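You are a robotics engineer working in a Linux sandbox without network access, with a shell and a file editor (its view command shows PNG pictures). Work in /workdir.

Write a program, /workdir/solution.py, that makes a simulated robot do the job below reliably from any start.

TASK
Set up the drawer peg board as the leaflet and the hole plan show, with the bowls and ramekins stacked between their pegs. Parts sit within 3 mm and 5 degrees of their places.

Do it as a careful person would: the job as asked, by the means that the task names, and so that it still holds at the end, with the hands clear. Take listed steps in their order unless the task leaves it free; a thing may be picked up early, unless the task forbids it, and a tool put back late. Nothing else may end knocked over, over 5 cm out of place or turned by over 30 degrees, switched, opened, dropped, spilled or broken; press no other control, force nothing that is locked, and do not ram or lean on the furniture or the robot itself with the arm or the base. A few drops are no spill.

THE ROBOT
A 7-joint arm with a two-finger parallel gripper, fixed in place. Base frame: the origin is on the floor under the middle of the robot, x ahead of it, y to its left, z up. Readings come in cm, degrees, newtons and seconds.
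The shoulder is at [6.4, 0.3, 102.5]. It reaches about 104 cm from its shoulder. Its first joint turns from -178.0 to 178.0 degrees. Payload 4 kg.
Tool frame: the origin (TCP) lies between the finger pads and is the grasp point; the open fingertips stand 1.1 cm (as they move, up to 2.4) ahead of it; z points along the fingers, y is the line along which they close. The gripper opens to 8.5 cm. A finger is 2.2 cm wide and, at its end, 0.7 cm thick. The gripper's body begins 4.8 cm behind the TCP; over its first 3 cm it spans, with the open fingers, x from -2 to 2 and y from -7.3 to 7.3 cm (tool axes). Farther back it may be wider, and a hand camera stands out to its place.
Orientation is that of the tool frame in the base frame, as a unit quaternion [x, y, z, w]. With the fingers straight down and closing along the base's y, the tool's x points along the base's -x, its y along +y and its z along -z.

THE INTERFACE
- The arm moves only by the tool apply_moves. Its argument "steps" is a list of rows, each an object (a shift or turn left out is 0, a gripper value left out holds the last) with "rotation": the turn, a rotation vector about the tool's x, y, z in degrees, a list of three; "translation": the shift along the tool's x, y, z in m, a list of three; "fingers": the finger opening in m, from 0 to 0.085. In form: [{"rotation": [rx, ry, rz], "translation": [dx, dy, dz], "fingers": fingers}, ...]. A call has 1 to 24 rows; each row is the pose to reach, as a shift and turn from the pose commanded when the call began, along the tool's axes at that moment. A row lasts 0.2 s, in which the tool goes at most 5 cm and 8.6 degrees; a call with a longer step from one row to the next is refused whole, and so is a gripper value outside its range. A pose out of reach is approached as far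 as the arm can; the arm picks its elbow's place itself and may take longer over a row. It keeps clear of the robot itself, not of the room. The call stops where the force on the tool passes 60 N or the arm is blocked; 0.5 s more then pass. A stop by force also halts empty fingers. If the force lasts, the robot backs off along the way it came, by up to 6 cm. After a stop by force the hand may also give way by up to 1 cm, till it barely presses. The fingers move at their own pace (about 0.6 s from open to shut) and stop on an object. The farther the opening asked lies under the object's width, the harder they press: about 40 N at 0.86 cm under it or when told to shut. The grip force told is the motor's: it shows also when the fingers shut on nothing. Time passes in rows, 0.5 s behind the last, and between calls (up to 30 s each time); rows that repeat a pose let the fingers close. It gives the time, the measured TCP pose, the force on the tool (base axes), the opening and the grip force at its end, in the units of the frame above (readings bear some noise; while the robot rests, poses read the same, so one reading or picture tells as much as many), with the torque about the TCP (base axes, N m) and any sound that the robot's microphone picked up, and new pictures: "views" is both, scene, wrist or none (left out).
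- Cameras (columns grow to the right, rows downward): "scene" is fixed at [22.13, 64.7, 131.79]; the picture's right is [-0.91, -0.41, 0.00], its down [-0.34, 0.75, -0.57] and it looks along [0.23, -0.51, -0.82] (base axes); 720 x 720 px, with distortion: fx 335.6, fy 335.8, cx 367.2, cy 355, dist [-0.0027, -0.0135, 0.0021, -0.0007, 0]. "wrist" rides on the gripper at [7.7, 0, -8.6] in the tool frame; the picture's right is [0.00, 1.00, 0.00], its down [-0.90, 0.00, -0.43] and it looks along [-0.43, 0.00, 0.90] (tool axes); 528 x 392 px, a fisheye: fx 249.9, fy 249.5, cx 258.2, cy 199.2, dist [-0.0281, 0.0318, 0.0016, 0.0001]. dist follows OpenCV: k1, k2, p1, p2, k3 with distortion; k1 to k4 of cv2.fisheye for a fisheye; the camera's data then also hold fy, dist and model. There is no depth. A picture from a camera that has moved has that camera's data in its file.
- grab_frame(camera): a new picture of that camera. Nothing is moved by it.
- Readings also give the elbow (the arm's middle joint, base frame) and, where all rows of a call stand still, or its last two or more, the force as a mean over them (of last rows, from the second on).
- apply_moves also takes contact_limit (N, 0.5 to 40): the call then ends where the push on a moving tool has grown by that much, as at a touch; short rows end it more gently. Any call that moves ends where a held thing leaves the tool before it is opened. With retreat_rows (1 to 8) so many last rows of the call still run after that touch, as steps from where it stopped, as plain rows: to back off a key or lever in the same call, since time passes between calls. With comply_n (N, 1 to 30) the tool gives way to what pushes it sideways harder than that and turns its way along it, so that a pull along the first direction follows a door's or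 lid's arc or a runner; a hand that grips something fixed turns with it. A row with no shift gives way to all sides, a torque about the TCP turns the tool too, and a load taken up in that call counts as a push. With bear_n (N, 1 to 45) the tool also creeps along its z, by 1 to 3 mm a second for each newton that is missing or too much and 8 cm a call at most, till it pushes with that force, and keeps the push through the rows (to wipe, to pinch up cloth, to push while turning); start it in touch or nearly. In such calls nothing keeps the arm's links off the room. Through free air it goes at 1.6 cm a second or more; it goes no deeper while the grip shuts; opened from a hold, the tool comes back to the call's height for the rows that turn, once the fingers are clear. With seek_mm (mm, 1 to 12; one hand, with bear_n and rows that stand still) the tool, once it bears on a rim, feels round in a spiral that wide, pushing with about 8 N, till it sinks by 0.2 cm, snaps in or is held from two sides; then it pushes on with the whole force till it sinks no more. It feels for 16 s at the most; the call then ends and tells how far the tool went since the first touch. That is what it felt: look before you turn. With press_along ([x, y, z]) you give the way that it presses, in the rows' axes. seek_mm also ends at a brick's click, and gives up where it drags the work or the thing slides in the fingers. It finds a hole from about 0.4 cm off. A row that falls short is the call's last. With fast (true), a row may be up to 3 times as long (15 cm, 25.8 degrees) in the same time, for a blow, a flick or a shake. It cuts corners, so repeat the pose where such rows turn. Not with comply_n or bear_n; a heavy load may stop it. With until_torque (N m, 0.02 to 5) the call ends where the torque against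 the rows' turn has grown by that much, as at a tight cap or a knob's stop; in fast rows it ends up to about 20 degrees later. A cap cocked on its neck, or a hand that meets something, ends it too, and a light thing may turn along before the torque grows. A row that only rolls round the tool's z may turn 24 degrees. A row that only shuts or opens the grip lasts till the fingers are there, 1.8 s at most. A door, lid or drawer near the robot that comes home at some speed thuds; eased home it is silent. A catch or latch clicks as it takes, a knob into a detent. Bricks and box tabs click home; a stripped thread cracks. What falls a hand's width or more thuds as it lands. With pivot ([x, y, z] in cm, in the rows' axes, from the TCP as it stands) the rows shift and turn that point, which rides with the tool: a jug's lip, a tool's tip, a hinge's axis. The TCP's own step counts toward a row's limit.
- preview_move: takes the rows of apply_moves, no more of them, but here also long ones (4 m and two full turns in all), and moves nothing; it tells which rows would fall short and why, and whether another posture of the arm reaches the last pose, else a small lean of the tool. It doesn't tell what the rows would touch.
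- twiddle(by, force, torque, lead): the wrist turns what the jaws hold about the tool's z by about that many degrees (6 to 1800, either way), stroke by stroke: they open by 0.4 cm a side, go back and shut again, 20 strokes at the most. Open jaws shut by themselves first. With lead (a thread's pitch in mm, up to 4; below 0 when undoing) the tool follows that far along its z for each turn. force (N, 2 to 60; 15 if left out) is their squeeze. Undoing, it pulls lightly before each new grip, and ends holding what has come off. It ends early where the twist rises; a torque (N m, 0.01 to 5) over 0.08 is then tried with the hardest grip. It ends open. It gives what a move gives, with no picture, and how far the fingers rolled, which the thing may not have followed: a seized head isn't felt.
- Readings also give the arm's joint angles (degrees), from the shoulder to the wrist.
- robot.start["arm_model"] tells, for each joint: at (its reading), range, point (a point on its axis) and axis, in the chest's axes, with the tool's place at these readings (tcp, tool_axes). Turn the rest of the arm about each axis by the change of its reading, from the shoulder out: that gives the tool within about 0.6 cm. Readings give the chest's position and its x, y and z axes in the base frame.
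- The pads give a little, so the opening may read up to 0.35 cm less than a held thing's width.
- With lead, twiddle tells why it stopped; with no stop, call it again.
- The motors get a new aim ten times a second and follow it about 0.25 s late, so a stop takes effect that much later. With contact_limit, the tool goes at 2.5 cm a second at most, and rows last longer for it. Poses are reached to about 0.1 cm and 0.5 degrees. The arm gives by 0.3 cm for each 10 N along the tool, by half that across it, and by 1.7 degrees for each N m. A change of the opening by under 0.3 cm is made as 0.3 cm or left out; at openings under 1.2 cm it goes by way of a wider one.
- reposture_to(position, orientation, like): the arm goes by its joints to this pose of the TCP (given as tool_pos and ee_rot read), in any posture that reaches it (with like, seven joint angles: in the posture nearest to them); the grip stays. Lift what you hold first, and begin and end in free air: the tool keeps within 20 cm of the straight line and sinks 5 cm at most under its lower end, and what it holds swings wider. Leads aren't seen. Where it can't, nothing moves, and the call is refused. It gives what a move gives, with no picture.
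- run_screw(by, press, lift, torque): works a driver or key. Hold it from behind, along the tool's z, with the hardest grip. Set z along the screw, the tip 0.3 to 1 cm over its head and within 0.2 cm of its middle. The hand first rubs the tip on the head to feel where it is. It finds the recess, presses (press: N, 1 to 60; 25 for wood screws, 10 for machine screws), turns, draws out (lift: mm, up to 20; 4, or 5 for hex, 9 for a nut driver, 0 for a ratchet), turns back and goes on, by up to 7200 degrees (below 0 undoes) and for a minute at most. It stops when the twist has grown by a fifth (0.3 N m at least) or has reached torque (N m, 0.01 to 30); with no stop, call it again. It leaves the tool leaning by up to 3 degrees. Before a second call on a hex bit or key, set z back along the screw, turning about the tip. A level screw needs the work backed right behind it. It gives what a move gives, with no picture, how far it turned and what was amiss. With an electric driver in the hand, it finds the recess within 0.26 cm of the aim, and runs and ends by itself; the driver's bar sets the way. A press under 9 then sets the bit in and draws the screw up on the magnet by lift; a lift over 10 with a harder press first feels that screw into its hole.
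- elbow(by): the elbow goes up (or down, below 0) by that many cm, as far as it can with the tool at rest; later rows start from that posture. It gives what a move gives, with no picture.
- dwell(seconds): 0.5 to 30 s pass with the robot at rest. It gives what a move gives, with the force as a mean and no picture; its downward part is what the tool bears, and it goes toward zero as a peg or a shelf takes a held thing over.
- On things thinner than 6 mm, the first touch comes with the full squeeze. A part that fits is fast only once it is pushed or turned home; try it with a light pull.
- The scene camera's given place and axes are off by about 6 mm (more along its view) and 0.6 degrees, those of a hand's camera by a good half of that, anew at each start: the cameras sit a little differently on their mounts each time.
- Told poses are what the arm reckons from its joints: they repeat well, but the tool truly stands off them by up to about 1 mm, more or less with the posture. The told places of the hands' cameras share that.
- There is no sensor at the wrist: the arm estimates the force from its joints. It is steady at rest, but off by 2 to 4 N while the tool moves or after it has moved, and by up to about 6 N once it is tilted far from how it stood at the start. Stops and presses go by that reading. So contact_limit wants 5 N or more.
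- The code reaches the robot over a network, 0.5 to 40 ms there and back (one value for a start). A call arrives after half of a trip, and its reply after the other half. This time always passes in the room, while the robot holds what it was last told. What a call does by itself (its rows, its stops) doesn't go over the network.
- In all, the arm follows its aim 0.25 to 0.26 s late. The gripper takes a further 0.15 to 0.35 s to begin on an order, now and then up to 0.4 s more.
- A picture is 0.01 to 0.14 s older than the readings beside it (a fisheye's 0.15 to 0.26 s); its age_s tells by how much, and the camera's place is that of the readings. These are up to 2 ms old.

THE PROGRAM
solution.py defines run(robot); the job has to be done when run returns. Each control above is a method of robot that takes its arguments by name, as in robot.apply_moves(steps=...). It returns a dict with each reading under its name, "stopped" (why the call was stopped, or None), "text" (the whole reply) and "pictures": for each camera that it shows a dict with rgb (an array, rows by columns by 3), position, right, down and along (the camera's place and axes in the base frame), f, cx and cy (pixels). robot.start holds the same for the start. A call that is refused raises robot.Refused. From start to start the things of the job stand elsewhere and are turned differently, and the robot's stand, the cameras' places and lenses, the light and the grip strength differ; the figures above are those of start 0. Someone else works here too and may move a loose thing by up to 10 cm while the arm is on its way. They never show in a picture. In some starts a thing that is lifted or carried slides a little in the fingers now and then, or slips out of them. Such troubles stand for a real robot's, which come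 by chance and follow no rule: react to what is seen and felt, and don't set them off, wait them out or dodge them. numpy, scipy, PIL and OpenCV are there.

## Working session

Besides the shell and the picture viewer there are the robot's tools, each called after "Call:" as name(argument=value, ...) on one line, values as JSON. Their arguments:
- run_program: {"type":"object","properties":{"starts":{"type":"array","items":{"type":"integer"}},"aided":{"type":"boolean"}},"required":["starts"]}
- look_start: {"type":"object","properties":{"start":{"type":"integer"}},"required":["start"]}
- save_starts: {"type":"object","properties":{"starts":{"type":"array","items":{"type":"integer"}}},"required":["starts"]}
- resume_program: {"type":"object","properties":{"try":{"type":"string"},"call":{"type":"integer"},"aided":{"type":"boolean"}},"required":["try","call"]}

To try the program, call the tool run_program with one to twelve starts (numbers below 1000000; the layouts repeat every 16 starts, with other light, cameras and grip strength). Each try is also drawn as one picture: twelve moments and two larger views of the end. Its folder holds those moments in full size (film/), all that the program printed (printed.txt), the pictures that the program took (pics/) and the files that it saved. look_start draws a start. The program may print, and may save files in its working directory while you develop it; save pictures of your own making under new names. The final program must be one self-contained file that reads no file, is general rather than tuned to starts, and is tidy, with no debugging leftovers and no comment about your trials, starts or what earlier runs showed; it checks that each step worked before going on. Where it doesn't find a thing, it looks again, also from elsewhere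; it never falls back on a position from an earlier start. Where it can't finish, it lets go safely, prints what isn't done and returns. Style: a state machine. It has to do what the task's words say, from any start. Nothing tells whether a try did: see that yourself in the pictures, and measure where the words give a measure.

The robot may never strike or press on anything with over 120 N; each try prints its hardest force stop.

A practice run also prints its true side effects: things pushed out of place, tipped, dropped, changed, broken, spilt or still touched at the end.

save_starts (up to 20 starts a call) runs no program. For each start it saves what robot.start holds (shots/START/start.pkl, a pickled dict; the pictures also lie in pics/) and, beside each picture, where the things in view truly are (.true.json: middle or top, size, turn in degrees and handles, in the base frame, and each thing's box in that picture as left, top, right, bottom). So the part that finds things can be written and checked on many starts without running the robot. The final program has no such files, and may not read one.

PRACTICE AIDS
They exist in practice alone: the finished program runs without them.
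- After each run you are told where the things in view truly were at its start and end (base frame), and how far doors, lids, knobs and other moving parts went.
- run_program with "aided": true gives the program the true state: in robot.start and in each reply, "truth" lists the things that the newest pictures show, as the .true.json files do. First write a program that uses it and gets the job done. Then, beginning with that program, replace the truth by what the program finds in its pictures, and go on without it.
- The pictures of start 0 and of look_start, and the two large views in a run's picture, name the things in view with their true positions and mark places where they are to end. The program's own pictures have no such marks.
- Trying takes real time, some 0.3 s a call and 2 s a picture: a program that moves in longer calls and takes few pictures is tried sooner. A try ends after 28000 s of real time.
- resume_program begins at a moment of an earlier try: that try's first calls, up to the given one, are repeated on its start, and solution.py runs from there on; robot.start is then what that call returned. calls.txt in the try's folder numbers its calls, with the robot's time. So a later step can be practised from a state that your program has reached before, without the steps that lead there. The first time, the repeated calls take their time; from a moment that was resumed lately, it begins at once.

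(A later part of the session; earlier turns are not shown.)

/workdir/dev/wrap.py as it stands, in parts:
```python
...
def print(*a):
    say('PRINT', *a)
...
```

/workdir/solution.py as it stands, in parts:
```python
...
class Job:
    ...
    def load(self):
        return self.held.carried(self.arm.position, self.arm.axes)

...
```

```bash
cd /workdir && sed -n 1490,2164p solution.py
```

```text
# The state machine

class State(Enum):
    FIND_BOARD = auto()
    CALIBRATE = auto()
    SURVEY = auto()
    CHOOSE = auto()
    EXAMINE = auto()
    APPROACH = auto()
    RAKE = auto()
    GRASP = auto()
    CARRY = auto()
    LOCATE = auto()
    PROBE = auto()
    INSERT = auto()
    SET_DOWN = auto()
    RELEASE = auto()
    CHECK_PEG = auto()
    CHECK_DISH = auto()
    NUDGE = auto()
    RECOVER = auto()
    GIVE_UP = auto()
    LET_GO = auto()
    PARK = auto()
    DONE = auto()


HELD_OPENING = {PEG: (1.5, 2.4), BLUE: (0.2, 0.66), TEAL: (0.2, 0.66), RAMEKIN: (4.8, 5.9)}
CALIBRATION_STOPS = [((0, -3, 22), 0, 20, 0), ((4, -3, 14), 90, 0, 0), ((0, -3, 14), 0, 0, 25), ((-4, -3, 14), -90, 0, 0),
                     ((0, -3, 14), 0, 0, -25), ((-26, -10, 23), 0, 10, 0), ((24, -10, 23), 0, 10, 0)]
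SURVEY_STOPS = [(-11, -15, 0), (-38, -17, 10), (-33, -6, 30), (0, -4, 35), (31, -6, 30), (33, -12, 10), (11, -15, 0)]
SEARCH_STOPS = [(16, -9), (10, 1), (4, -10), (-4, 0), (-10, -10), (-17, -2)]
PECKS = 0.13 * np.array([(0, 0), (0, 0), (0, 0), (1, 0), (-1, 0), (0, 1), (0, -1), (2, 0), (-2, 0)])
SLANTED_PECKS = 0.18 * np.array([(0, 0), (1, 0), (-1, 0), (2, 0), (-2, 0), (0.5, 0.8), (0.5, -0.8), (3, 0), (4, 0)])
MOST_SETBACKS = 40
MOST_MISSES = {PEG: len(PECKS), BLUE: 3, TEAL: 3, RAMEKIN: 3}
MOST_NUDGES = 4
NEST_DROP = 0.5
NUDGE_FROM = 0.15


class Job:
    """The state machine. Each state is the method of its name, and returns the next state."""

    def __init__(self, robot):
        self.robot = robot
        self.arm = Arm(robot)
        self.room = self.planner = None
        self.mount, self.grey = np.zeros(6), np.ones(3)
        self.slot = self.goal = self.part = self.held = self.stance = None
        self.examined, self.close_views = [], []
        self.checked, self.nudges = {}, Counter()
        self.surveyed = self.trusted = self.probed = self.located = False
        self.surveys = self.fruitless = self.setbacks = self.misses = 0

    def run(self):
        state = State.FIND_BOARD
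        while state is not State.DONE:
            try:
                state = getattr(self, state.name.lower())()
            except (Halted, ValueError, self.robot.Refused):
                after = {State.GIVE_UP: State.LET_GO, State.LET_GO: State.PARK, State.PARK: State.DONE}
                state = after.get(state) or self.setback(State.RECOVER)

    def setback(self, state):
        """Counts a step that did not work, and gives up when there have been too many."""
        self.setbacks += 1
        return state if self.setbacks <= MOST_SETBACKS else State.GIVE_UP

    def missed(self, state):
        """Counts a failed attempt with the part in hand; after too many, that part is laid aside."""
        self.misses += 1
        return self.setback(state)

    # Looking and moving

    def view(self):
        arm = self.arm
        view = View(arm.reply["pictures"]["wrist"], self.mount)
        return paint(mask_hand(view, arm.position, arm.axes, arm.opening), self.grey)

    def home(self):
        outward = self.arm.azimuth(self.room.board.centre)
        return np.array([*(self.arm.shoulder + 42 * turn("z", outward)[:, 0])[:2], self.room.table + 32]), hand_axes(outward)

    def straighten(self):
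        """Goes to the home pose, in the posture with the elbow up."""
        arm, (position, axes) = self.arm, self.home()
        path = self.planner.path(position, axes, self.held)
        if arm.can_follow(path):
            arm.go(*path)
        elif arm.aim[2] < position[2] - 4:
            inward = unit((position - arm.aim) * [1, 1, 0])
            arm.go(path[0], (np.array([*(arm.aim + 6 * inward)[:2], position[2] - 4]), arm.aim_axes))
        if arm.flipped():
            arm.go((position, axes))
            arm.unflip()
        arm.repose(position, axes)

    def travel(self, position, axes):
        """Goes to a pose clear of everything, and gives the view from there."""
        arm = self.arm
        path = self.planner.path(position, axes, self.held)
        if arm.flipped() or not arm.can_follow(path):
            self.straighten()
            path = self.planner.path(position, axes, self.held)
            if not arm.can_follow(path):
                raise Halted("the pose is out of reach")
        arm.go(*path, picture=True)
        return self.view()

    def look_from(self, position, axes):
        self.arm.go((position, axes), picture=True)
        return self.view()

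    def holds(self):
        low, high = HELD_OPENING[self.held.kind]
        return low < self.arm.opening < high

    def load(self):
        return self.held.carried(self.arm.position, self.arm.axes)

    def track_board(self, *views):
        """Measures the board anew; tells whether it is still about where it was."""
        room = self.room
        views = [without(view, room.parts() + ([self.load()] if self.held else [])) for view in views]
        sights = [(view, *measure_holes(view, room.board)) for view in views]
        holes = np.concatenate([holes for _, holes, _ in sights])
        expected = sum(view.at(view.clear, room.board.point(DOTS))[1].sum() for view in views)
        if len(holes) >= 6 and np.ptp(GRID[holes], axis=0)[:2].min() > 0:
            _, board, misfit = fit_mount(sights, room.board, self.mount)
            if misfit > 1.0 or flat_distance(board.centre, room.board.centre) > 0.5:
                return False
            if len(holes) >= 12:
                room.board = board
        return len(holes) >= 0.3 * expected - 2

    def locate_board(self, views):
        """Finds the board again in views from above, wherever it has got to; tells whether it did."""
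        room = self.room
        boards = [room.board] + [found[0] for view in views if (found := find_board(view, room.board.centre, 32, 12))]
        sights = [[(view, *measure_holes(view, board)) for view in views] for board in boards]
        counts = [sum(len(holes) for _, holes, _ in seen) for seen in sights]
        best = 0 if max(counts) <= counts[0] + len(views) else int(np.argmax(counts))
        if counts[best] < 15:
            return False
        _, room.board, misfit = fit_mount(sights[best], boards[best], self.mount)
        return misfit < 1.5

    def slanted(self):
        """Whether the camera sees the held peg from the side, rather than along its length."""
        return abs(self.held.up[0]) > 0.45

    def measure_peg(self, view):
        """Measures how the held peg has moved in the fingers; tells whether it could be seen.

        From the side a picture shows the peg's slide but hardly its swing; along its length it is the other way round.
        """
        arm, load, slanted = self.arm, self.load(), self.slanted()
        grip = arm.position + 1.2 * arm.axes[:, 2]
        steps = np.linspace(-1, 1, 57)[:, None]
        slide, swing = (1.4, 0.0) if slanted else (0.0, 14.0)
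        turns = Rotation.from_rotvec(np.radians(swing) * steps * arm.axes[:, 1])
        tops, ups = grip + turns.apply(load.top - grip) + slide * steps * load.up, turns.apply(load.up)
        best = (peg_clearness(view, tops, ups) - 0.056 * np.abs(steps[:, 0])).argmax()
        frame = np.column_stack([np.cross(arm.axes[:, 1], -load.up), arm.axes[:, 1], -load.up])
        fitted = fit_part([view], Part(PEG, tops[best], ups[best]), (0, 0.1, slide / 5, 1, swing / 5, 0), frame, grip, 0.2)
        if fitted.share > 0.45:
            self.held = fitted.within(arm.position, arm.axes)
        return fitted.share > 0.45

    def measure_dish(self, view):
        """Measures how far the held dish has slid down between the pads. A ramekin may slide aslant; a bowl droops."""
        arm, load = self.arm, self.load()
        view = without(view, [part for part in self.room.parts() if part.kind is load.kind])
        if load.kind is RAMEKIN:
            straight = fit_part([view], load, (0, 0, 0.5, 0, 0, 0))
            aslant = fit_part([view], load, (0.3, 0, 0.3, 0, 0, 0), arm.axes, search=0.5)
            fitted = aslant if aslant.share > straight.share + 0.3 else straight
        else:
            pivot = pinch_point(self.held, -self.held.top * [0, 1, 0]) - 5.7 * unit(self.held.top * [0, 1, 0])
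            fitted = fit_part([view], load, (0, 0, 0, 2, 0, 0), arm.axes, arm.position + arm.axes @ pivot)
        if fitted.share > 0.4 and fitted.top[2] < load.top[2] - 0.15:
            self.held = fitted.within(arm.position, arm.axes)

    def find_again(self, view):
        """The chosen part as this view shows it, near where it was; or None."""
        part, axes = self.part, self.room.board.axes
        if part.askew:
            self.close_views.append(view)
            views = [without(view, self.others()) for view in self.close_views]
            fitted = fit_part(views[-1:], fit_fallen(views, part, self.room), (0.2, 0.2, 0, 0, 0, 0))
            return fitted if fitted.share > 0.4 else None
        if part.kind is PEG:
            guesses = standing_pegs(view, part.top, axes, (1.7, 1.7))
        else:
            guesses = [fit_part([view], Part(part.kind, part.top), LEVEL)]
            if guesses[0].share < 0.6:
                others = [other for other in self.others() if other.kind is part.kind]
                guesses = [dish for dish in upright_dishes(view, part.kind, part.top, axes, (12, 12))
                           if all(flat_distance(dish.top, other.top) > part.kind.radius for other in others)]
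        guesses = [guess for guess in guesses if guess.share > 0.55]
        return min(guesses, key=lambda guess: flat_distance(guess.top, part.top), default=None)

    def others(self):
        return [part for part in self.room.parts() if part is not self.part]

    def update_part(self, part):
        self.room.loose = [other for other in self.room.loose if other is not self.part] + [part]
        if any(other is self.part for other in self.examined):
            self.examined.append(part)
        self.part = part

    def destination(self, part):
        """The place for which this part is wanted now; None if it is only in the way."""
        return self.room.place_of(*self.slot) if part.kind is self.slot[0] else None

    def plan_grasp(self):
        """A grasp of the chosen part that leads to its place, or else to a rest from which that can be reached."""
        place = self.destination(self.part)
        grasp = place and self.planner.direct(self.part, place)
        if grasp:
            return grasp
        for goal, grasp in product((place, None), self.planner.grasps(self.part, direct=False)[:3]):
            if self.planner.relay(self.part.within(grasp.position, grasp.axes), grasp.axes, goal, self.part):
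                return grasp
        return None

    def push_pin(self, spot):
        """Brings the held peg's pin over a spot on the board and pushes it down; tells how deep it got.

        A firm touch swings the peg in the fingers. Where the camera would not see that, the touch is made gently.
        """
        arm, tip = self.arm, self.held.foot - PIN * self.held.up

        def offset():
            return arm.position + arm.axes @ tip - spot

        touched = arm.bring(tip, spot + 1.0 * UP, 8)
        for height in (0.4, 0.25):
            touched = touched or arm.bring(tip, spot + height * UP, 8, 0.15)
            if np.hypot(*offset()[:2]) < 0.06:
                break
        if self.slanted() and not touched:
            touched = arm.feel(-(0.45 + offset()[2]) * UP, 7, 0.05)
        if not touched:
            arm.feel(-(PIN + 0.35 + offset()[2]) * UP, 10, 0.15)
        return -offset()[2]

    def draw_pin(self, depth):
        """Lifts the pin off the solid board. The depth at which it met the board tells how the peg has slid."""
        self.held = Part(PEG, self.held.top + min(depth - 0.03, 0.25) * self.held.up, self.held.up)
        self.arm.shift(2.5 * UP, step=1.0)

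    # States

    def find_board(self):
        """Finds the board in the scene camera, if need be with the arm out of the way, or in the hand's camera."""
        arm = self.arm
        ahead = np.array([40.0, 20.0, arm.shoulder[2] - 27])
        arm.shift(max(6.0, arm.shoulder[2] + 4 - arm.aim[2]) * UP)
        for outward in (None, -20, 20, 60, 90):
            if outward is None:
                pictures = self.robot.grab_frame(camera="scene")["pictures"]
            else:
                arm.repose(arm.shoulder + turn("z", outward) @ [44, 0, 6], hand_axes(outward, 25))
                arm.go((arm.aim, arm.aim_axes), picture=True)
                pictures = {**self.robot.grab_frame(camera="scene")["pictures"], **arm.reply["pictures"]}
            for picture in pictures.values():
                found = find_board(View(picture), ahead, 75)
                if found:
                    self.room = Room(found[0])
                    camera = pictures.get("wrist") or self.robot.grab_frame(camera="wrist")["pictures"]["wrist"]
                    self.planner = Planner(arm, self.room, (camera["position"] - arm.position) @ arm.axes)
                    return State.CALIBRATE
        return State.GIVE_UP

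    def calibrate(self):
        """Looks at the board's holes from many sides, to learn how the hand's camera really sits."""
        arm, board = self.arm, self.room.board
        arm.fingers = WIDE
        arm.repose(*self.home())
        views, most = [], 0
        for local, facing, pitch, roll in CALIBRATION_STOPS:
            position = board.point(local)
            axes = hand_axes(arm.azimuth(position) + facing, pitch, roll)
            while arm.joints_for(position, axes) is None and flat_distance(position, arm.shoulder) > 40:
                position = position - unit((position - arm.shoulder) * [1, 1, 0])
            views.append(self.look_from(position, axes))
            found = find_board(views[-1], board.centre, 30)
            if found and found[1] > most:
                board, most = found
            if not most:
                return self.setback(State.FIND_BOARD)
        for _ in range(2):
            sights = [(view, *measure_holes(view, board)) for view in views]
            if sum(len(holes) >= 10 for _, holes, _ in sights) < 5:
                return self.setback(State.FIND_BOARD)
            self.mount, board, misfit = fit_mount(sights, board)
        if misfit > 0.7:
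            return self.setback(State.CALIBRATE)
        self.room.board, self.grey = board, table_grey(views[0], board)
        return State.SURVEY

    def survey(self):
        """Looks over the whole table, each time from slightly other places, and takes stock."""
        if self.surveys > MOST_SETBACKS:
            return State.GIVE_UP
        arm, room = self.arm, self.room
        arm.fingers = WIDE
        jitter = [(0, 0, 0), (6, 4, -3), (-6, -3, -3), (0, 7, 2)][self.surveys % 4]
        self.surveys += 1
        views, raised = [], []
        for u, v, pitch in SURVEY_STOPS:
            point = room.board.point(np.add([u, v, 33], jitter))
            views.append(self.travel(*self.planner.vantage(point, pitch, -2.5 * (pitch > 5))))
< truncated lines 319-389 >
...     room.phantoms.append(self.part.middle)
            room.loose = [other for other in room.loose if other is not self.part]
            return self.setback(State.CHOOSE)
        self.examined.append(self.part)
        self.update_part(part)
        return State.CHOOSE

    def approach(self):
        """Goes above the part and then close to it, and makes sure at both places that it has not moved."""
        arm, hover = self.arm, self.planner.hover(self.stance)
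        arm.fingers, self.surveyed = self.stance.opening, False
        view = self.travel(hover, self.stance.axes)
        while True:
            part = self.find_again(view)
            moved = part and part.top - self.part.top
            if part:
                self.update_part(part)
            if part is None or np.linalg.norm(moved) > 0.7:
                break
            self.stance = self.stance._replace(position=self.stance.position + moved)
            if np.linalg.norm(self.stance.position - arm.aim) < 7:
                return State.RAKE if self.stance.rake.any() else State.GRASP
            if arm.feel(self.stance.position - 3.5 * self.stance.way - arm.aim, 8):
                self.planner.failed.append(self.stance)
                break
            view = self.look_from(arm.aim, arm.aim_axes)
        arm.go((hover, self.stance.axes), step=2.0)
        return self.setback(State.CHOOSE if part else State.SURVEY)

    def rake(self):
        """Rolls a lying peg, between the open fingers, away from the step against which it lies."""
        arm, stance = self.arm, self.stance
        if any(arm.bring(np.zeros(3), stop, 7, 0.2) for stop in self.planner.raking_stops(stance)):
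            self.planner.failed.append(stance._replace(position=stance.position + stance.rake))
            arm.go((self.planner.hover(stance._replace(position=arm.aim)), stance.axes), step=2.0)
            return self.setback(State.SURVEY)
        self.update_part(Part(PEG, self.part.top + stance.rake, self.part.up))
        self.stance = stance._replace(position=stance.position + stance.rake, rake=np.zeros(3))
        return State.GRASP

    def grasp(self):
        """Feels its way round the part, shuts the fingers, lifts it and measures how it sits."""
        arm, stance, room = self.arm, self.stance, self.room
        touched = np.linalg.norm(stance.position - arm.aim) > 4.2 and arm.feel(stance.position - 3.7 * stance.way - arm.aim, 8)
        touched = touched or arm.bring(np.zeros(3), stance.position, 8)
        if not touched or np.linalg.norm(arm.position - stance.position) < 0.35:
            self.held = centred(self.part.within(arm.position, arm.axes))
            arm.grip(0.0)
        if self.held is None or not self.holds():
            self.held = None
            self.planner.failed.append(stance)
            arm.grip(stance.opening)
            arm.go((stance.position - 3 * stance.way, stance.axes), (self.planner.hover(stance), stance.axes))
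            return self.setback(State.SURVEY)
        room.loose = [part for part in room.loose if part is not self.part]
        self.goal, self.misses, self.located, self.probed = None, 0, False, self.part.lean < 45
        self.trusted = self.part.kind is PEG or not self.part.askew and self.part.foot[2] < room.board.centre[2] + 0.2
        arm.shift(1.5 * (self.part.up if self.part.lean < 45 else UP), step=1.0)
        arm.go((self.planner.hover(stance._replace(position=arm.aim), self.held), arm.aim_axes))
        return State.CARRY

    def carry(self):
        """Takes the part above its place. One that cannot go there as it is held is taken above a rest instead."""
        arm, planner = self.arm, self.planner
        place = self.destination(self.held)
        self.goal, self.stance = None, place and planner.placing(self.held, place, arm.aim_axes)
        if not self.stance or not self.trusted or self.misses >= MOST_MISSES[place.kind]:
            self.goal = (place and planner.relay(self.held, arm.aim_axes, place)
                         or planner.relay(self.held, arm.aim_axes, None, vacated=[self.part]))
        if not self.stance and not self.goal:
            self.goal = self.part
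        if self.goal:
            self.stance = planner.placing(self.held, self.goal, arm.aim_axes)
        if not self.stance:
            return State.GIVE_UP
        view = self.travel(planner.hover(self.stance, self.held), self.stance.axes)
        if self.goal is None and not self.track_board(view) and not self.located:
            return self.setback(State.LOCATE)
        if self.held.kind is PEG:
            self.measure_peg(view)
            return State.SET_DOWN if self.goal else State.INSERT if self.probed else State.PROBE
        self.measure_dish(view)
        if self.trusted and self.goal is None and self.held.kind in BOWLS and pinch_depth(self.held) < PINCH_DEPTH - 0.5:
            self.trusted = False
            return self.setback(State.CARRY)
        return State.SET_DOWN

    def locate(self):
        """With a part in hand: looks for the board from above, when it did not show where it was."""
        room = self.room
        views = [without(self.travel(*self.planner.vantage(room.board.point([u, -10, 36]), 0)), [self.load()]) for u in (-8, 8)]
        self.located = self.locate_board(views)
        return State.CARRY if self.located else self.setback(State.LOCATE)

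    def probe(self):
        """Taps a peg that has lain on the solid board beside its hole; the height tells whether the pin is at that end."""
        arm, room = self.arm, self.room
        stance = self.planner.stance_for(self.held, room.place_of(*self.slot), arm.aim_axes)
        cloud = np.concatenate([self.planner.hand(arm.opening), self.held.surface()])
        cloud = cloud @ stance.axes.T + stance.position + PIN * UP
        spot = room.board.hole(self.slot[1]) + max(circle(UP, 8), key=lambda way: room.clearance(cloud + way))
        arm.go((arm.aim, stance.axes))
        depth = self.push_pin(spot)
        self.probed = True
        if depth < PIN / 2:
            self.draw_pin(depth)
            return State.INSERT
        self.held = self.held.inverted()
        arm.go((self.planner.hover(stance, self.held), stance.axes), step=2.0)
        return self.setback(State.CARRY)

    def insert(self):
        """Looks at peg and hole from close by, lines the pin up and pushes it home."""
        arm, planner = self.arm, self.planner
        for _ in range(3):
            stance = planner.stance_for(self.held, self.room.place_of(*self.slot), arm.aim_axes)
            if flat_distance(stance.position, arm.aim) > 1.0:
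                arm.go((planner.hover(stance, self.held), stance.axes))
            view = self.look_from(stance.position + 4.2 * UP, stance.axes)
            if not self.track_board(view) and not self.located:
                arm.go((planner.hover(stance, self.held), stance.axes))
                return self.setback(State.LOCATE)
            if self.measure_peg(view) and self.load().lean < 1.5:
                break
        beside = unit(arm.axes[:, 1] * [1, 1, 0])
        peck = (SLANTED_PECKS if self.slanted() else PECKS)[self.misses % len(PECKS)] @ [np.cross(UP, beside), beside]
        depth = self.push_pin(self.room.board.hole(self.slot[1]) + peck)
        if depth > PIN / 2:
            return State.RELEASE
        self.draw_pin(depth)
        self.located = False
        return self.missed(State.CARRY if self.misses + 1 == MOST_MISSES[PEG] else State.INSERT)

    def set_down(self):
        """Lowers a dish on its stack, or any part on its rest, until it is borne.

        In a nest the outer finger would meet the lower bowl's lip first. There the bowl is let go a little above its
        seat, and a little beyond it, since it swings toward the hand as it sinks.
        """
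        arm, planner, held = self.arm, self.planner, self.held
        goal = self.goal or self.room.place_of(*self.slot)
        self.stance = stance = planner.stance_for(held, goal, arm.aim_axes)
        lower = self.checked.get((held.kind, self.slot[1] - 1)) if self.goal is None else None
        aim = goal.top - 0.1 * UP
        if lower and held.kind in BOWLS:
            drop = max(0.15, NEST_DROP - 1.9 * (PINCH_DEPTH - pinch_depth(held)))
            aim = goal.top + drop * (UP + 0.59 * unit(stance.way * [1, 1, 0]))
        elif lower:
            aim = aim + self.misses / 2 * (lower.top - goal.top) * [1, 1, 0]
        arm.go((planner.hover(stance, held), stance.axes))
        touched = arm.bring(held.top, goal.top + 2.2 * UP, 7)
        for height in (0.9, 0.4, 0.0):
            touched = touched or arm.bring(held.top, aim + height * UP, 6, 0.15)
        gap = self.load().top - aim
        if gap[2] < (0.45 if lower else 1.0) or self.misses > MOST_MISSES[held.kind] + 2:
            return State.RELEASE
        if gap[2] > 1.0:
            self.planner.failed.append(stance)
        arm.go((planner.hover(stance, held), stance.axes), step=2.0)
        return self.missed(State.CARRY)

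    def release(self):
        """Lets go and draws back."""
        arm, room, (kind, slot) = self.arm, self.room, self.slot
        part = self.goal or room.place_of(kind, slot)
        stance = self.planner.stance_for(self.held, part, arm.aim_axes)._replace(position=arm.position)
        self.held = None
        arm.grip(stance.opening)
        arm.shift(-3 * stance.way, step=1.2)
        if self.goal:
            room.loose.append(part)
        elif kind is PEG:
            room.seated.add(slot)
        else:
            room.stacked[kind] += 1
        hover = self.planner.hover(stance)
        arm.go((np.array([*hover[:2], max(hover[2], part.top[2] + 5.5)]), arm.aim_axes), picture=kind is PEG)
        if self.goal:
            return self.setback(State.SURVEY if self.misses else State.CHOOSE)
        return State.CHECK_PEG if kind is PEG else State.CHECK_DISH

    def check_peg(self):
        """Makes sure that the peg stands upright and all the way down in its hole."""
        place = self.room.place_of(*self.slot)
        seen = fit_part([self.view()], place, (0.3, 0.3, 0.3, 1, 1, 0))
        if seen.share < 0.5 or np.linalg.norm(seen.top - place.top) > 0.5:
            self.room.seated.discard(self.slot[1])
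            return self.setback(State.SURVEY)
        return State.CHOOSE

    def check_dish(self):
        """Measures the top dish of a stack from two sides. It is nudged if a little off, and taken again if cocked."""
        room, (kind, level) = self.room, self.slot
        above = np.array([*room.place_of(kind, level).top[:2], room.ceiling() + 14.5])
        views = [self.travel(*self.planner.vantage(above, 15, aside)) for aside in (-5, 5)]
        self.track_board(*views)
        place = room.place_of(kind, level)
        taller = [part for part in room.parts() if part.top[2] > place.top[2] + 1.0]
        seen = fit_part([without(view, taller) for view in views], place, (0.7, 0.7, 0.5, 0, 0, 0))
        if seen.share < 0.5 and not self.surveyed or abs(seen.top[2] - place.top[2]) > 0.8 and not self.surveyed:
            return self.setback(State.SURVEY)
        off = flat_distance(seen.top, place.top)
        if seen.share < 0.5 or seen.top[2] - place.top[2] > 0.25 or off > 0.8:
            room.stacked[kind] -= 1
            room.loose.append(seen)
            return self.setback(State.CHOOSE)
        self.part = Part(kind, [*seen.top[:2], place.top[2]])
        if off > (0.26 if kind is RAMEKIN and level else NUDGE_FROM) and self.nudges[self.slot] < MOST_NUDGES:
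            return State.NUDGE
        self.checked[self.slot] = self.part
        return State.CHOOSE

    def nudge(self):
        """Pushes the top dish of a stack toward its place, with one pad against the rim."""
        arm = self.arm
        self.nudges[self.slot] += 1
        plan = self.planner.nudge(self.part, self.room.place_of(*self.slot), 0.05 * (self.nudges[self.slot] - 1))
        if plan is None:
            self.nudges[self.slot] = MOST_NUDGES
            return self.setback(State.CHECK_DISH)
        self.stance, push = plan
        arm.fingers = self.stance.opening
        self.travel(self.planner.hover(self.stance), self.stance.axes)
        tcp = np.zeros(3)
        touched = arm.bring(tcp, self.stance.position + 1.0 * UP, 7) or arm.bring(tcp, self.stance.position, 7, 0.25)
        for _ in range(3):
            short = (self.stance.position + push - arm.position) @ unit(push)
            if not touched and short > 0.03:
                touched = arm.feel(0.85 * short * unit(push), 7, 0.08)
        arm.go((self.stance.position, self.stance.axes), (self.planner.hover(self.stance), self.stance.axes), step=1.5)
        if touched:
            self.planner.failed.append(self.stance)
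        return State.CHECK_DISH

    def recover(self):
        """After a move that was cut short: rises, and goes on with the part in hand or with a new survey."""
        arm = self.arm
        if self.room is None:
            return State.FIND_BOARD
        slipped = self.held and not self.holds()
        if slipped:
            self.held = None
        elif self.stance:
            self.planner.failed.append(self.stance)
        self.stance = None
        here = Stance(arm.aim, arm.aim_axes, max(arm.opening, 0.0), -UP)
        arm.go((self.planner.hover(here, self.held), arm.aim_axes), step=2.0)
        if not slipped:
            self.straighten()
        if self.held:
            self.misses += 1
            return State.CARRY
        return State.SURVEY if self.surveys else State.CALIBRATE

    def give_up(self):
        """Takes what the hand still holds above a free spot."""
        if not self.held or not self.holds():
            self.held = None
            return State.PARK
        rest = self.planner.relay(self.held, self.arm.aim_axes, None)
        if rest:
            stance = self.planner.placing(self.held, rest, self.arm.aim_axes)
            self.travel(self.planner.hover(stance, self.held), stance.axes)
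        return State.LET_GO

    def let_go(self):
        """Lowers the held part until something bears it, and opens the fingers."""
        arm = self.arm
        arm.feel((self.room.table - self.load().surface()[:, 2].min()) * UP, 6)
        arm.grip(LET_GO[self.held.kind])
        self.held = None
        arm.shift(10 * UP, step=2.0)
        return State.PARK

    def park(self):
        """Takes the hand out of the way and tells how the job stands."""
        if self.room is None:
            print("Not done: the peg board was not found.")
            return State.DONE
        undone = [f"peg in {slot}" if kind is PEG else f"{kind.name} {slot + 1}" for kind, slot in self.room.missing()]
        print("Not done: " + ", ".join(undone) + "." if undone else "The peg board is set up.")
        self.arm.go(*self.planner.path(*self.home(), self.held))
        return State.DONE


def run(robot):
    Job(robot).run()
```

```bash
cd /workdir && sed -n 1806,1884p solution.py; python3 - <<'E'
import json,glob
for n in (507,514,542,544,553,559,569,575,585,615,617,619,622,654,656,662,674,676,678,680):
    f=glob.glob(f'runs/042_start422/pics/{n}_wrist*.json')
    if f:
        d=json.load(open(f[0])); print(n,{k:d[k] for k in d if k in('position','along','clock','age_s')})
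E
grep -n "" runs/042_start422/calls.txt | sed -n '590,700p' | cut -d: -f2 | tr '\n' ';'
```

```text
            point = room.board.point(np.add([u, v, 33], jitter))
            views.append(self.travel(*self.planner.vantage(point, pitch, -2.5 * (pitch > 5))))
            if pitch > 5:
                views.append(self.look_from(arm.aim + 5 * arm.aim_axes[:, 1], arm.aim_axes))
                raised.append(raised_points(*views[-2:], room.table))
        if not self.locate_board(best_views(views, Part(BLUE, room.board.centre))):
            return self.setback(State.SURVEY)
        take_stock(views, room)
        in_rack = [part for part in room.loose if part.kind is PEG and room.plate().beside(part.top) > 0]
        if room.rack is None and len(in_rack) >= 3:
            room.note_rack(in_rack)
        room.note_clutter(np.concatenate(raised))
        if room.ground is None:
            room.note_bounds(arm.shoulder)
            room.backdrop, _ = brown_map([without(view, room.parts()) for view in views], room.raster)
        elif room.lost_pegs() > 0:
            for u, v in SEARCH_STOPS:
                views.append(self.travel(*self.planner.vantage(room.board.point(np.add([u, v, 27], jitter)), 15)))
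            for search in (leaning_pegs, fallen_pegs):
                room.note_pegs(search(views, room))
        self.surveyed, self.checked = True, {}
        return State.CHOOSE

    def choose(self):
        """Picks the next step of the leaflet and a part for it, fallen ones first; or else a part that is in the way.

        Work ends only on a survey that finds nothing to do.
        """
        room = self.room
        for kind, count in room.stacked.items():
            if count and (kind, count - 1) not in self.checked:
                self.slot = kind, count - 1
                return State.CHECK_DISH
        missing = room.missing()
        if not missing:
            return State.PARK if self.surveyed else State.SURVEY
        holes = [slot for slot in missing if slot[0] is PEG]
        self.slot = holes[self.fruitless % len(holes)] if holes else missing[0]
        place = room.place_of(*self.slot)
        origin = place.top if place.kind is PEG else self.arm.shoulder
        parts = sorted(room.loose, key=lambda part: (not room.on_board(part), not part.askew, flat_distance(part.top, origin)))
        in_the_way = [part for part in parts if part.distance(place.surface()).min() < 0.3]
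        wanted = [part for part in parts if part.kind is place.kind]
        crowded = np.concatenate([part.surface() for part in [place, *wanted] if part is place or part.askew])
        hindering = [part for part in parts if part.kind is not place.kind and part.distance(crowded).min() < 5
                     and (part.kind is not PEG or part.askew)]
        for self.part in in_the_way or room.covering(room.loose) + wanted + hindering:
            if self.part.askew and not any(other is self.part for other in self.examined):
                return State.EXAMINE
            self.stance = self.plan_grasp()
            if self.stance:
                self.fruitless = 0
                return State.APPROACH
        self.fruitless += 1
        return self.setback(State.SURVEY) if self.fruitless < 5 else State.GIVE_UP

    def examine(self):
        """Looks closely, from two sides, at a part that has fallen."""
        room, part, self.arm.fingers = self.room, self.part, WIDE
        above = np.array([*part.middle[:2], room.ceiling() + 14])
        above += np.clip(beyond(room.airspace, above) + 7, 0, 12) * unit((room.board.point([0, -12, 0]) - above) * [1, 1, 0])
        self.close_views = [self.travel(*self.planner.vantage(above, 20, aside)) for aside in (-5, 5)]
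        views = [without(view, self.others()) for view in self.close_views]
        if part.kind is PEG and part.lean > 45:
            part = settle_lying(views, part.middle, heading(part.up))
            ways = [fit_fallen(views, way, room) for way in (part, part.inverted())]
            marks = [np.nansum([pin_contrast(view, way) for view in self.close_views]) + 2 * way.shares[:, :2].mean()
                     for way in ways]
            part = ways[int(np.argmax(marks))]
        else:
            part = fit_fallen(views, part, room)
        if part.share < 0.5:
            room.phantoms.append(self.part.middle)
            room.loose = [other for other in room.loose if other is not self.part]
            return self.setback(State.CHOOSE)
        self.examined.append(self.part)
        self.update_part(part)
        return State.CHOOSE

507 {'position': [42.78, 41.27, 89.81], 'along': [-0.3948, -0.1637, -0.9041], 'age_s': 0.232}
514 {'position': [36.77, 22.86, 105.53], 'along': [-0.3444, -0.2544, -0.9037], 'age_s': 0.23}
542 {'position': [40.09, 36.31, 95.09], 'along': [-0.3532, 0.241, -0.904], 'age_s': 0.23}
544 {'position': [40.14, 36.28, 89.76], 'along': [-0.3536, 0.241, -0.9038], 'age_s': 0.22}
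553 {'position': [55.42, -1.2, 98.13], 'along': [-0.3105, -0.2947, -0.9037], 'age_s': 0.233}
559 {'position': [44.42, -11.77, 98.04], 'along': [0.3105, 0.2933, -0.9042], 'age_s': 0.218}
569 {'position': [55.48, -1.3, 98.05], 'along': [-0.3124, -0.29, -0.9046], 'age_s': 0.221}
575 {'position': [62.51, -35.74, 98.03], 'along': [-0.3596, 0.2251, -0.9055], 'age_s': 0.218}
585 {'position': [46.6, 16.62, 110.54], 'along': [-0.3964, -0.166, -0.9029], 'age_s': 0.243}
615 {'position': [49.28, -11.41, 97.97], 'along': [-0.1852, 0.0225, -0.9824], 'age_s': 0.242}
617 {'position': [62.55, -35.66, 95.11], 'along': [-0.3686, 0.2253, -0.9019], 'age_s': 0.226}
619 {'position': [62.45, -35.48, 89.06], 'along': [-0.3685, 0.2256, -0.9018], 'age_s': 0.222}
622 {'position': [39.62, 16.77, 108.48], 'along': [-0.3853, -0.1949, -0.902], 'age_s': 0.224}
654 {'position': [62.36, -35.64, 95.1], 'along': [-0.3661, 0.2292, -0.902], 'age_s': 0.238}
656 {'position': [62.57, -35.77, 89.74], 'along': [-0.3659, 0.2289, -0.9021], 'age_s': 0.242}
662 {'position': [55.53, -1.32, 97.95], 'along': [-0.3215, -0.2904, -0.9012], 'age_s': 0.246}
674 {'position': [50.54, -1.57, 98.03], 'along': [-0.1822, 0.0257, -0.9829], 'age_s': 0.237}
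676 {'position': [49.18, -11.46, 98.0], 'along': [-0.1821, 0.0257, -0.9829], 'age_s': 0.232}
678 {'position': [66.55, 48.18, 97.09], 'along': [-0.1467, -0.1142, -0.9826], 'age_s': 0.236}
680 {'position': [66.76, 48.23, 91.41], 'along': [-0.1467, -0.1141, -0.9826], 'age_s': 0.215}
590 1066.8 s preview_move;591 1068.9 s apply_moves;592 1069.1 s preview_move;593 1071.2 s apply_moves;594 1071.3 s preview_move;595 1073.4 s apply_moves;596 1073.7 s preview_move;597 1075.8 s apply_moves;598 1075.9 s preview_move;599 1078.0 s apply_moves;600 1079.8 s preview_move;601 1082.6 s apply_moves;602 1085.6 s apply_moves;603 1087.1 s apply_moves;604 1089.3 s apply_moves;605 1091.1 s apply_moves;606 1092.4 s apply_moves;607 1093.9 s apply_moves;608 1094.3 s preview_move;609 1097.8 s apply_moves;610 1099.8 s elbow;611 1100.7 s apply_moves;612 1103.6 s apply_moves;613 1106.3 s apply_moves;614 1107.8 s apply_moves;615 1109.1 s apply_moves;616 1110.4 s apply_moves;617 1111.9 s apply_moves;618 1112.8 s apply_moves;619 1112.9 s preview_move;620 1116.0 s apply_moves;621 1116.1 s preview_move;622 1118.2 s apply_moves;623 1118.9 s preview_move;624 1124.6 s apply_moves;625 1127.8 s apply_moves;626 1129.3 s apply_moves;627 1131.8 s apply_moves;628 1133.8 s apply_moves;629 1135.1 s apply_moves;630 1136.6 s apply_moves;631 1136.9 s preview_move;632 1142.0 s apply_moves;633 1143.1 s apply_moves;634 1145.0 s apply_moves;635 1147.7 s apply_moves;636 1149.2 s apply_moves;637 1150.5 s apply_moves;638 1151.8 s apply_moves;639 1153.3 s apply_moves;640 1154.3 s apply_moves;641 1154.3 s preview_move;642 1157.0 s apply_moves;643 1157.1 s preview_move;644 1159.2 s apply_moves;645 1159.5 s preview_move;646 1162.2 s apply_moves;647 1162.3 s preview_move;648 1165.2 s apply_moves;649 1167.2 s apply_moves;650 1167.4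 s preview_move;651 1169.7 s apply_moves;652 1171.7 s apply_moves;653 1172.0 s preview_move;654 1174.9 s apply_moves;655 1176.9 s apply_moves;656 1177.2 s preview_move;657 1180.1 s apply_moves;658 1182.1 s apply_moves;659 1182.4 s preview_move;660 1184.5 s apply_moves;661 1186.5 s apply_moves;662 1186.7 s preview_move;663 1189.4 s apply_moves;664 1192.6 s preview_move;665 1195.7 s apply_moves;666 1195.8 s preview_move;667 1197.9 s apply_moves;668 1198.2 s preview_move;669 1200.3 s apply_moves;670 1200.4 s preview_move;671 1202.5 s apply_moves;672 1202.7 s preview_move;673 1204.8 s apply_moves;674 1204.9 s preview_move;675 1207.0 s apply_moves;676 1209.5 s apply_moves;
```

```bash
cd /workdir && python3 - <<'E'
import cv2,numpy as np
ims=[]
for n in (490,544,553,559,569,575,662,617,619):
    im=cv2.imread(f'runs/042_start422/pics/{n}_wrist.png'); im=cv2.resize(im[100:392,110:410],None,fx=2,fy=2,interpolation=cv2.INTER_CUBIC)
    for y in range(0,584,50): cv2.line(im,(0,y),(12,y),(0,255,0),1)
    cv2.putText(im,str(n),(16,24),0,0.8,(0,255,255),2); ims.append(im)
cv2.imwrite('tmp/z.png',np.vstack([np.hstack(ims[i:i+3]) for i in (0,3,6)]))
E
sed -n '505,545p' runs/042_start422/calls.txt | tr '\n' ';'
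```

```text
505 903.4 s apply_moves;506 905.1 s apply_moves;507 905.4 s preview_move;508 910.7 s apply_moves;509 913.4 s apply_moves;510 914.5 s apply_moves;511 918.7 s apply_moves;512 920.4 s apply_moves;513 920.6 s preview_move;514 920.6 s preview_move;515 926.0 s apply_moves;516 927.3 s apply_moves;517 928.0 s reposture_to;518 928.1 s preview_move;519 930.8 s apply_moves;520 931.9 s apply_moves;521 935.9 s apply_moves;522 937.6 s apply_moves;523 943.8 s preview_move;524 947.3 s apply_moves;525 948.3 s apply_moves;526 953.0 s apply_moves;527 955.7 s apply_moves;528 957.2 s apply_moves;529 958.5 s apply_moves;530 959.8 s apply_moves;531 961.3 s apply_moves;532 962.6 s apply_moves;533 962.6 s preview_move;534 968.0 s apply_moves;535 968.0 s preview_move;536 971.0 s apply_moves;537 972.9 s apply_moves;538 973.1 s preview_move;539 975.4 s apply_moves;540 977.4 s apply_moves;541 977.7 s preview_move;542 980.6 s apply_moves;543 982.6 s apply_moves;544 983.0 s preview_move;545 985.9 s apply_moves;
```

View /workdir/tmp/z.png

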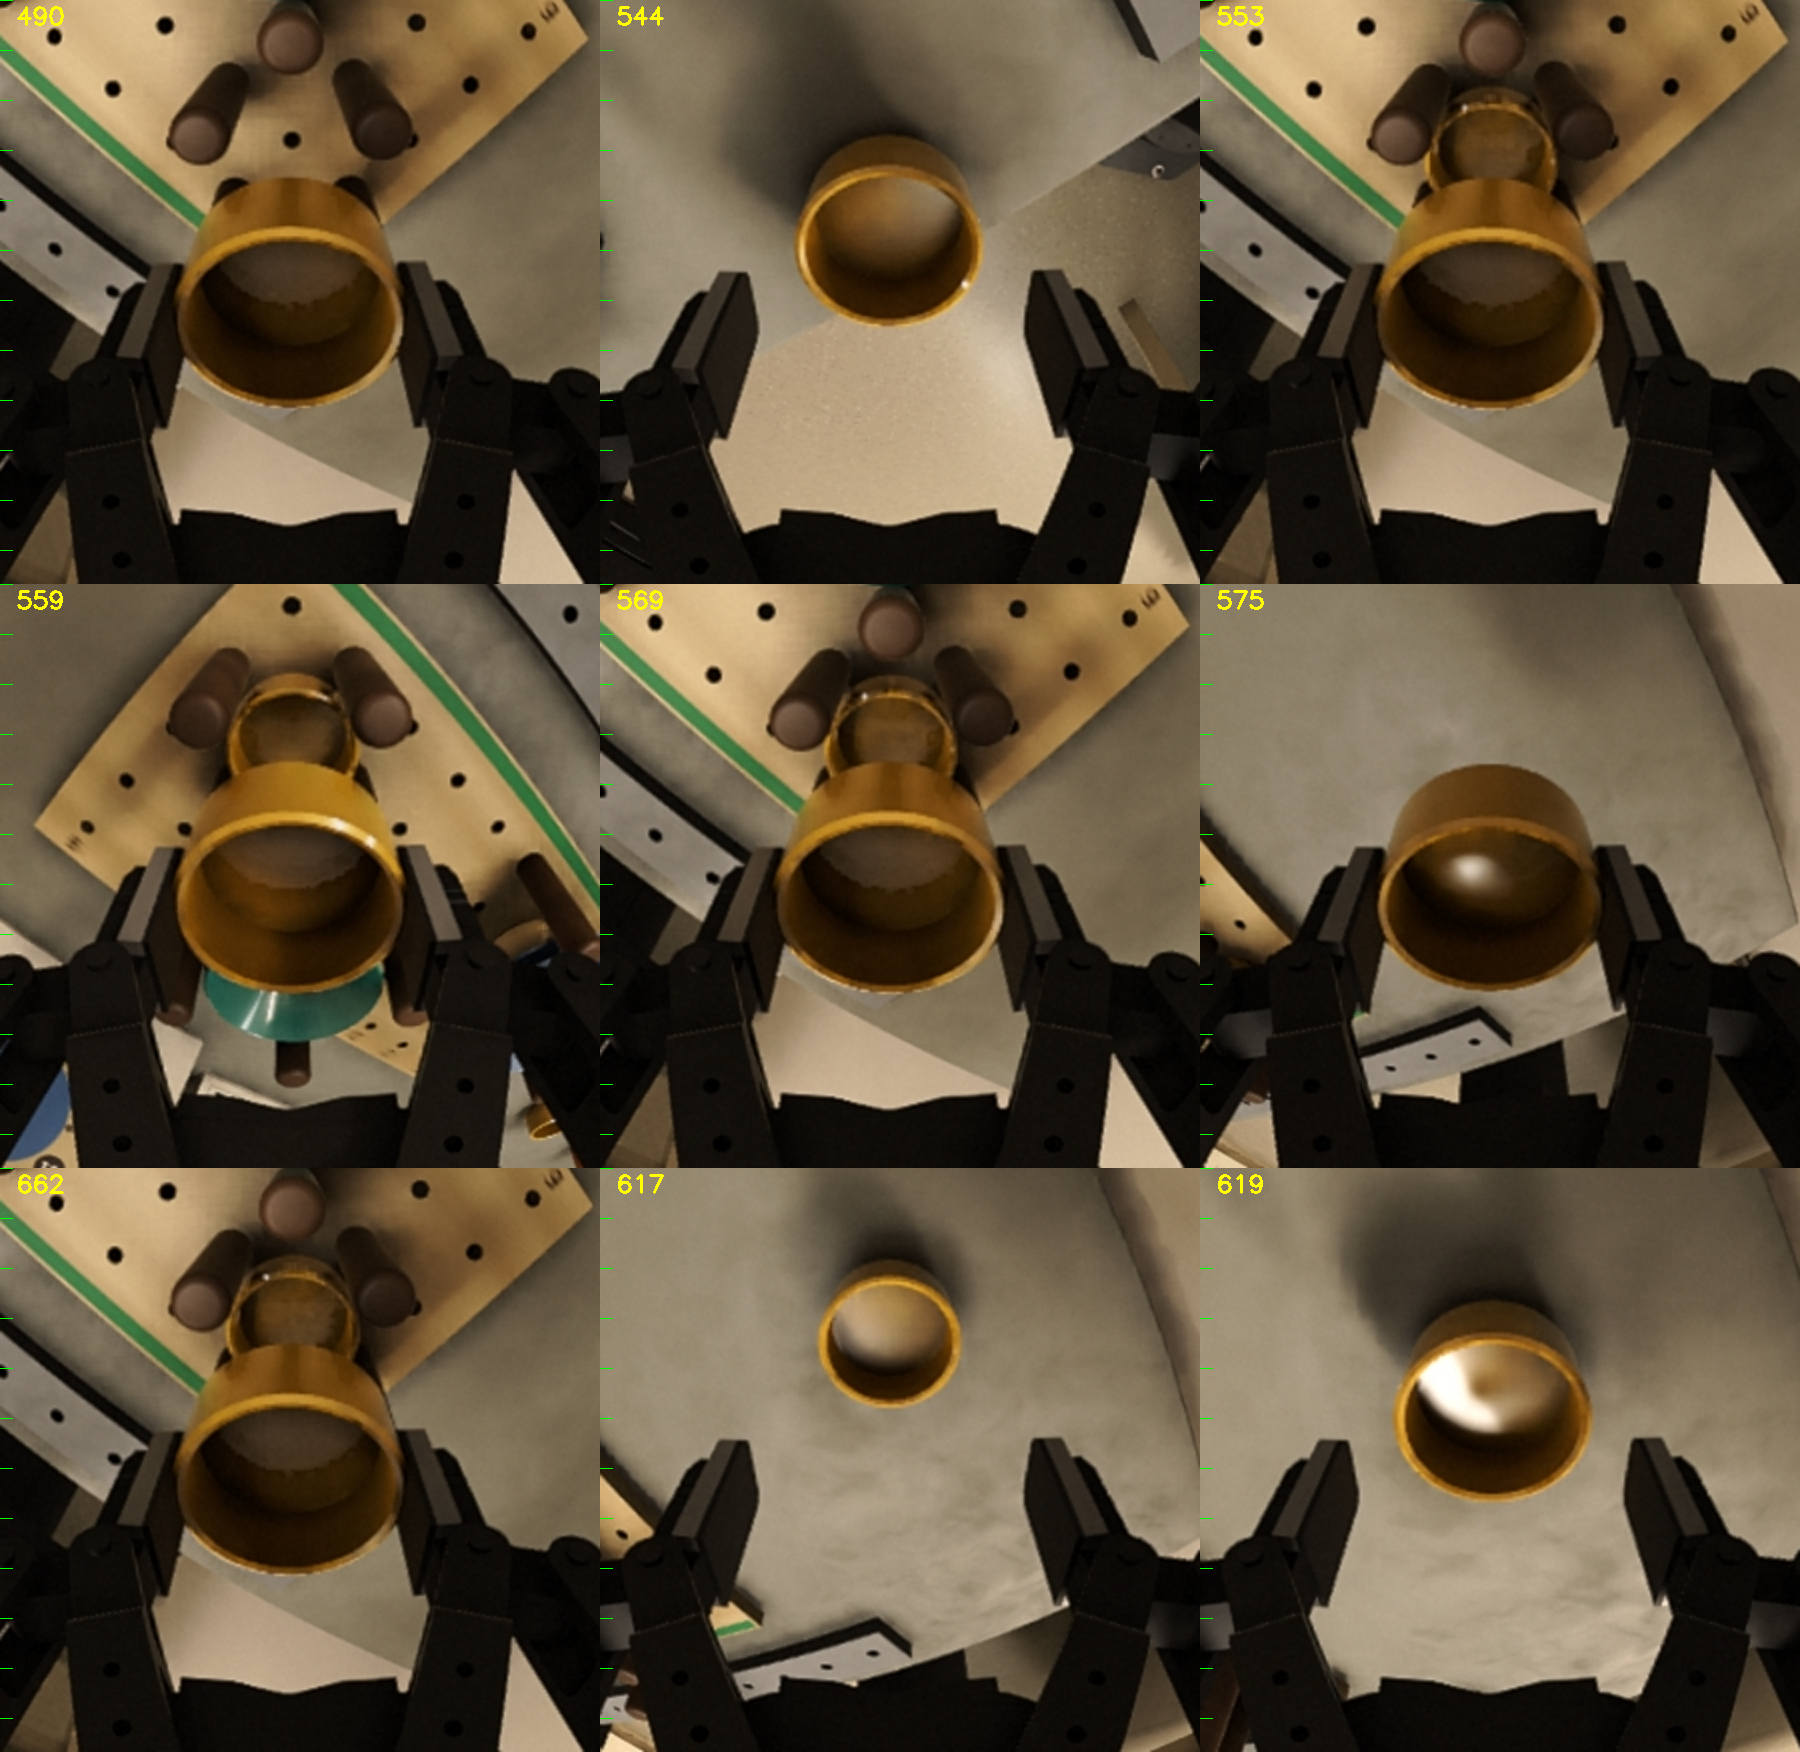

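```bash
cd /workdir && grep -ln "measure_dish\|aslant" tmp/t*.py; ls -t tmp/t1*.py | head -20
```

```text
tmp/t133.py
tmp/t132.py
tmp/t131.py
tmp/t130.py
tmp/t129.py
tmp/t128.py
tmp/t127.py
tmp/t126.py
tmp/t125.py
tmp/t124.py
tmp/t123.py
tmp/t122.py
tmp/t121.py
tmp/t120.py
tmp/t19.py
tmp/t16.py
tmp/t18.py
tmp/t17.py
tmp/t14.py
tmp/t15.py
```

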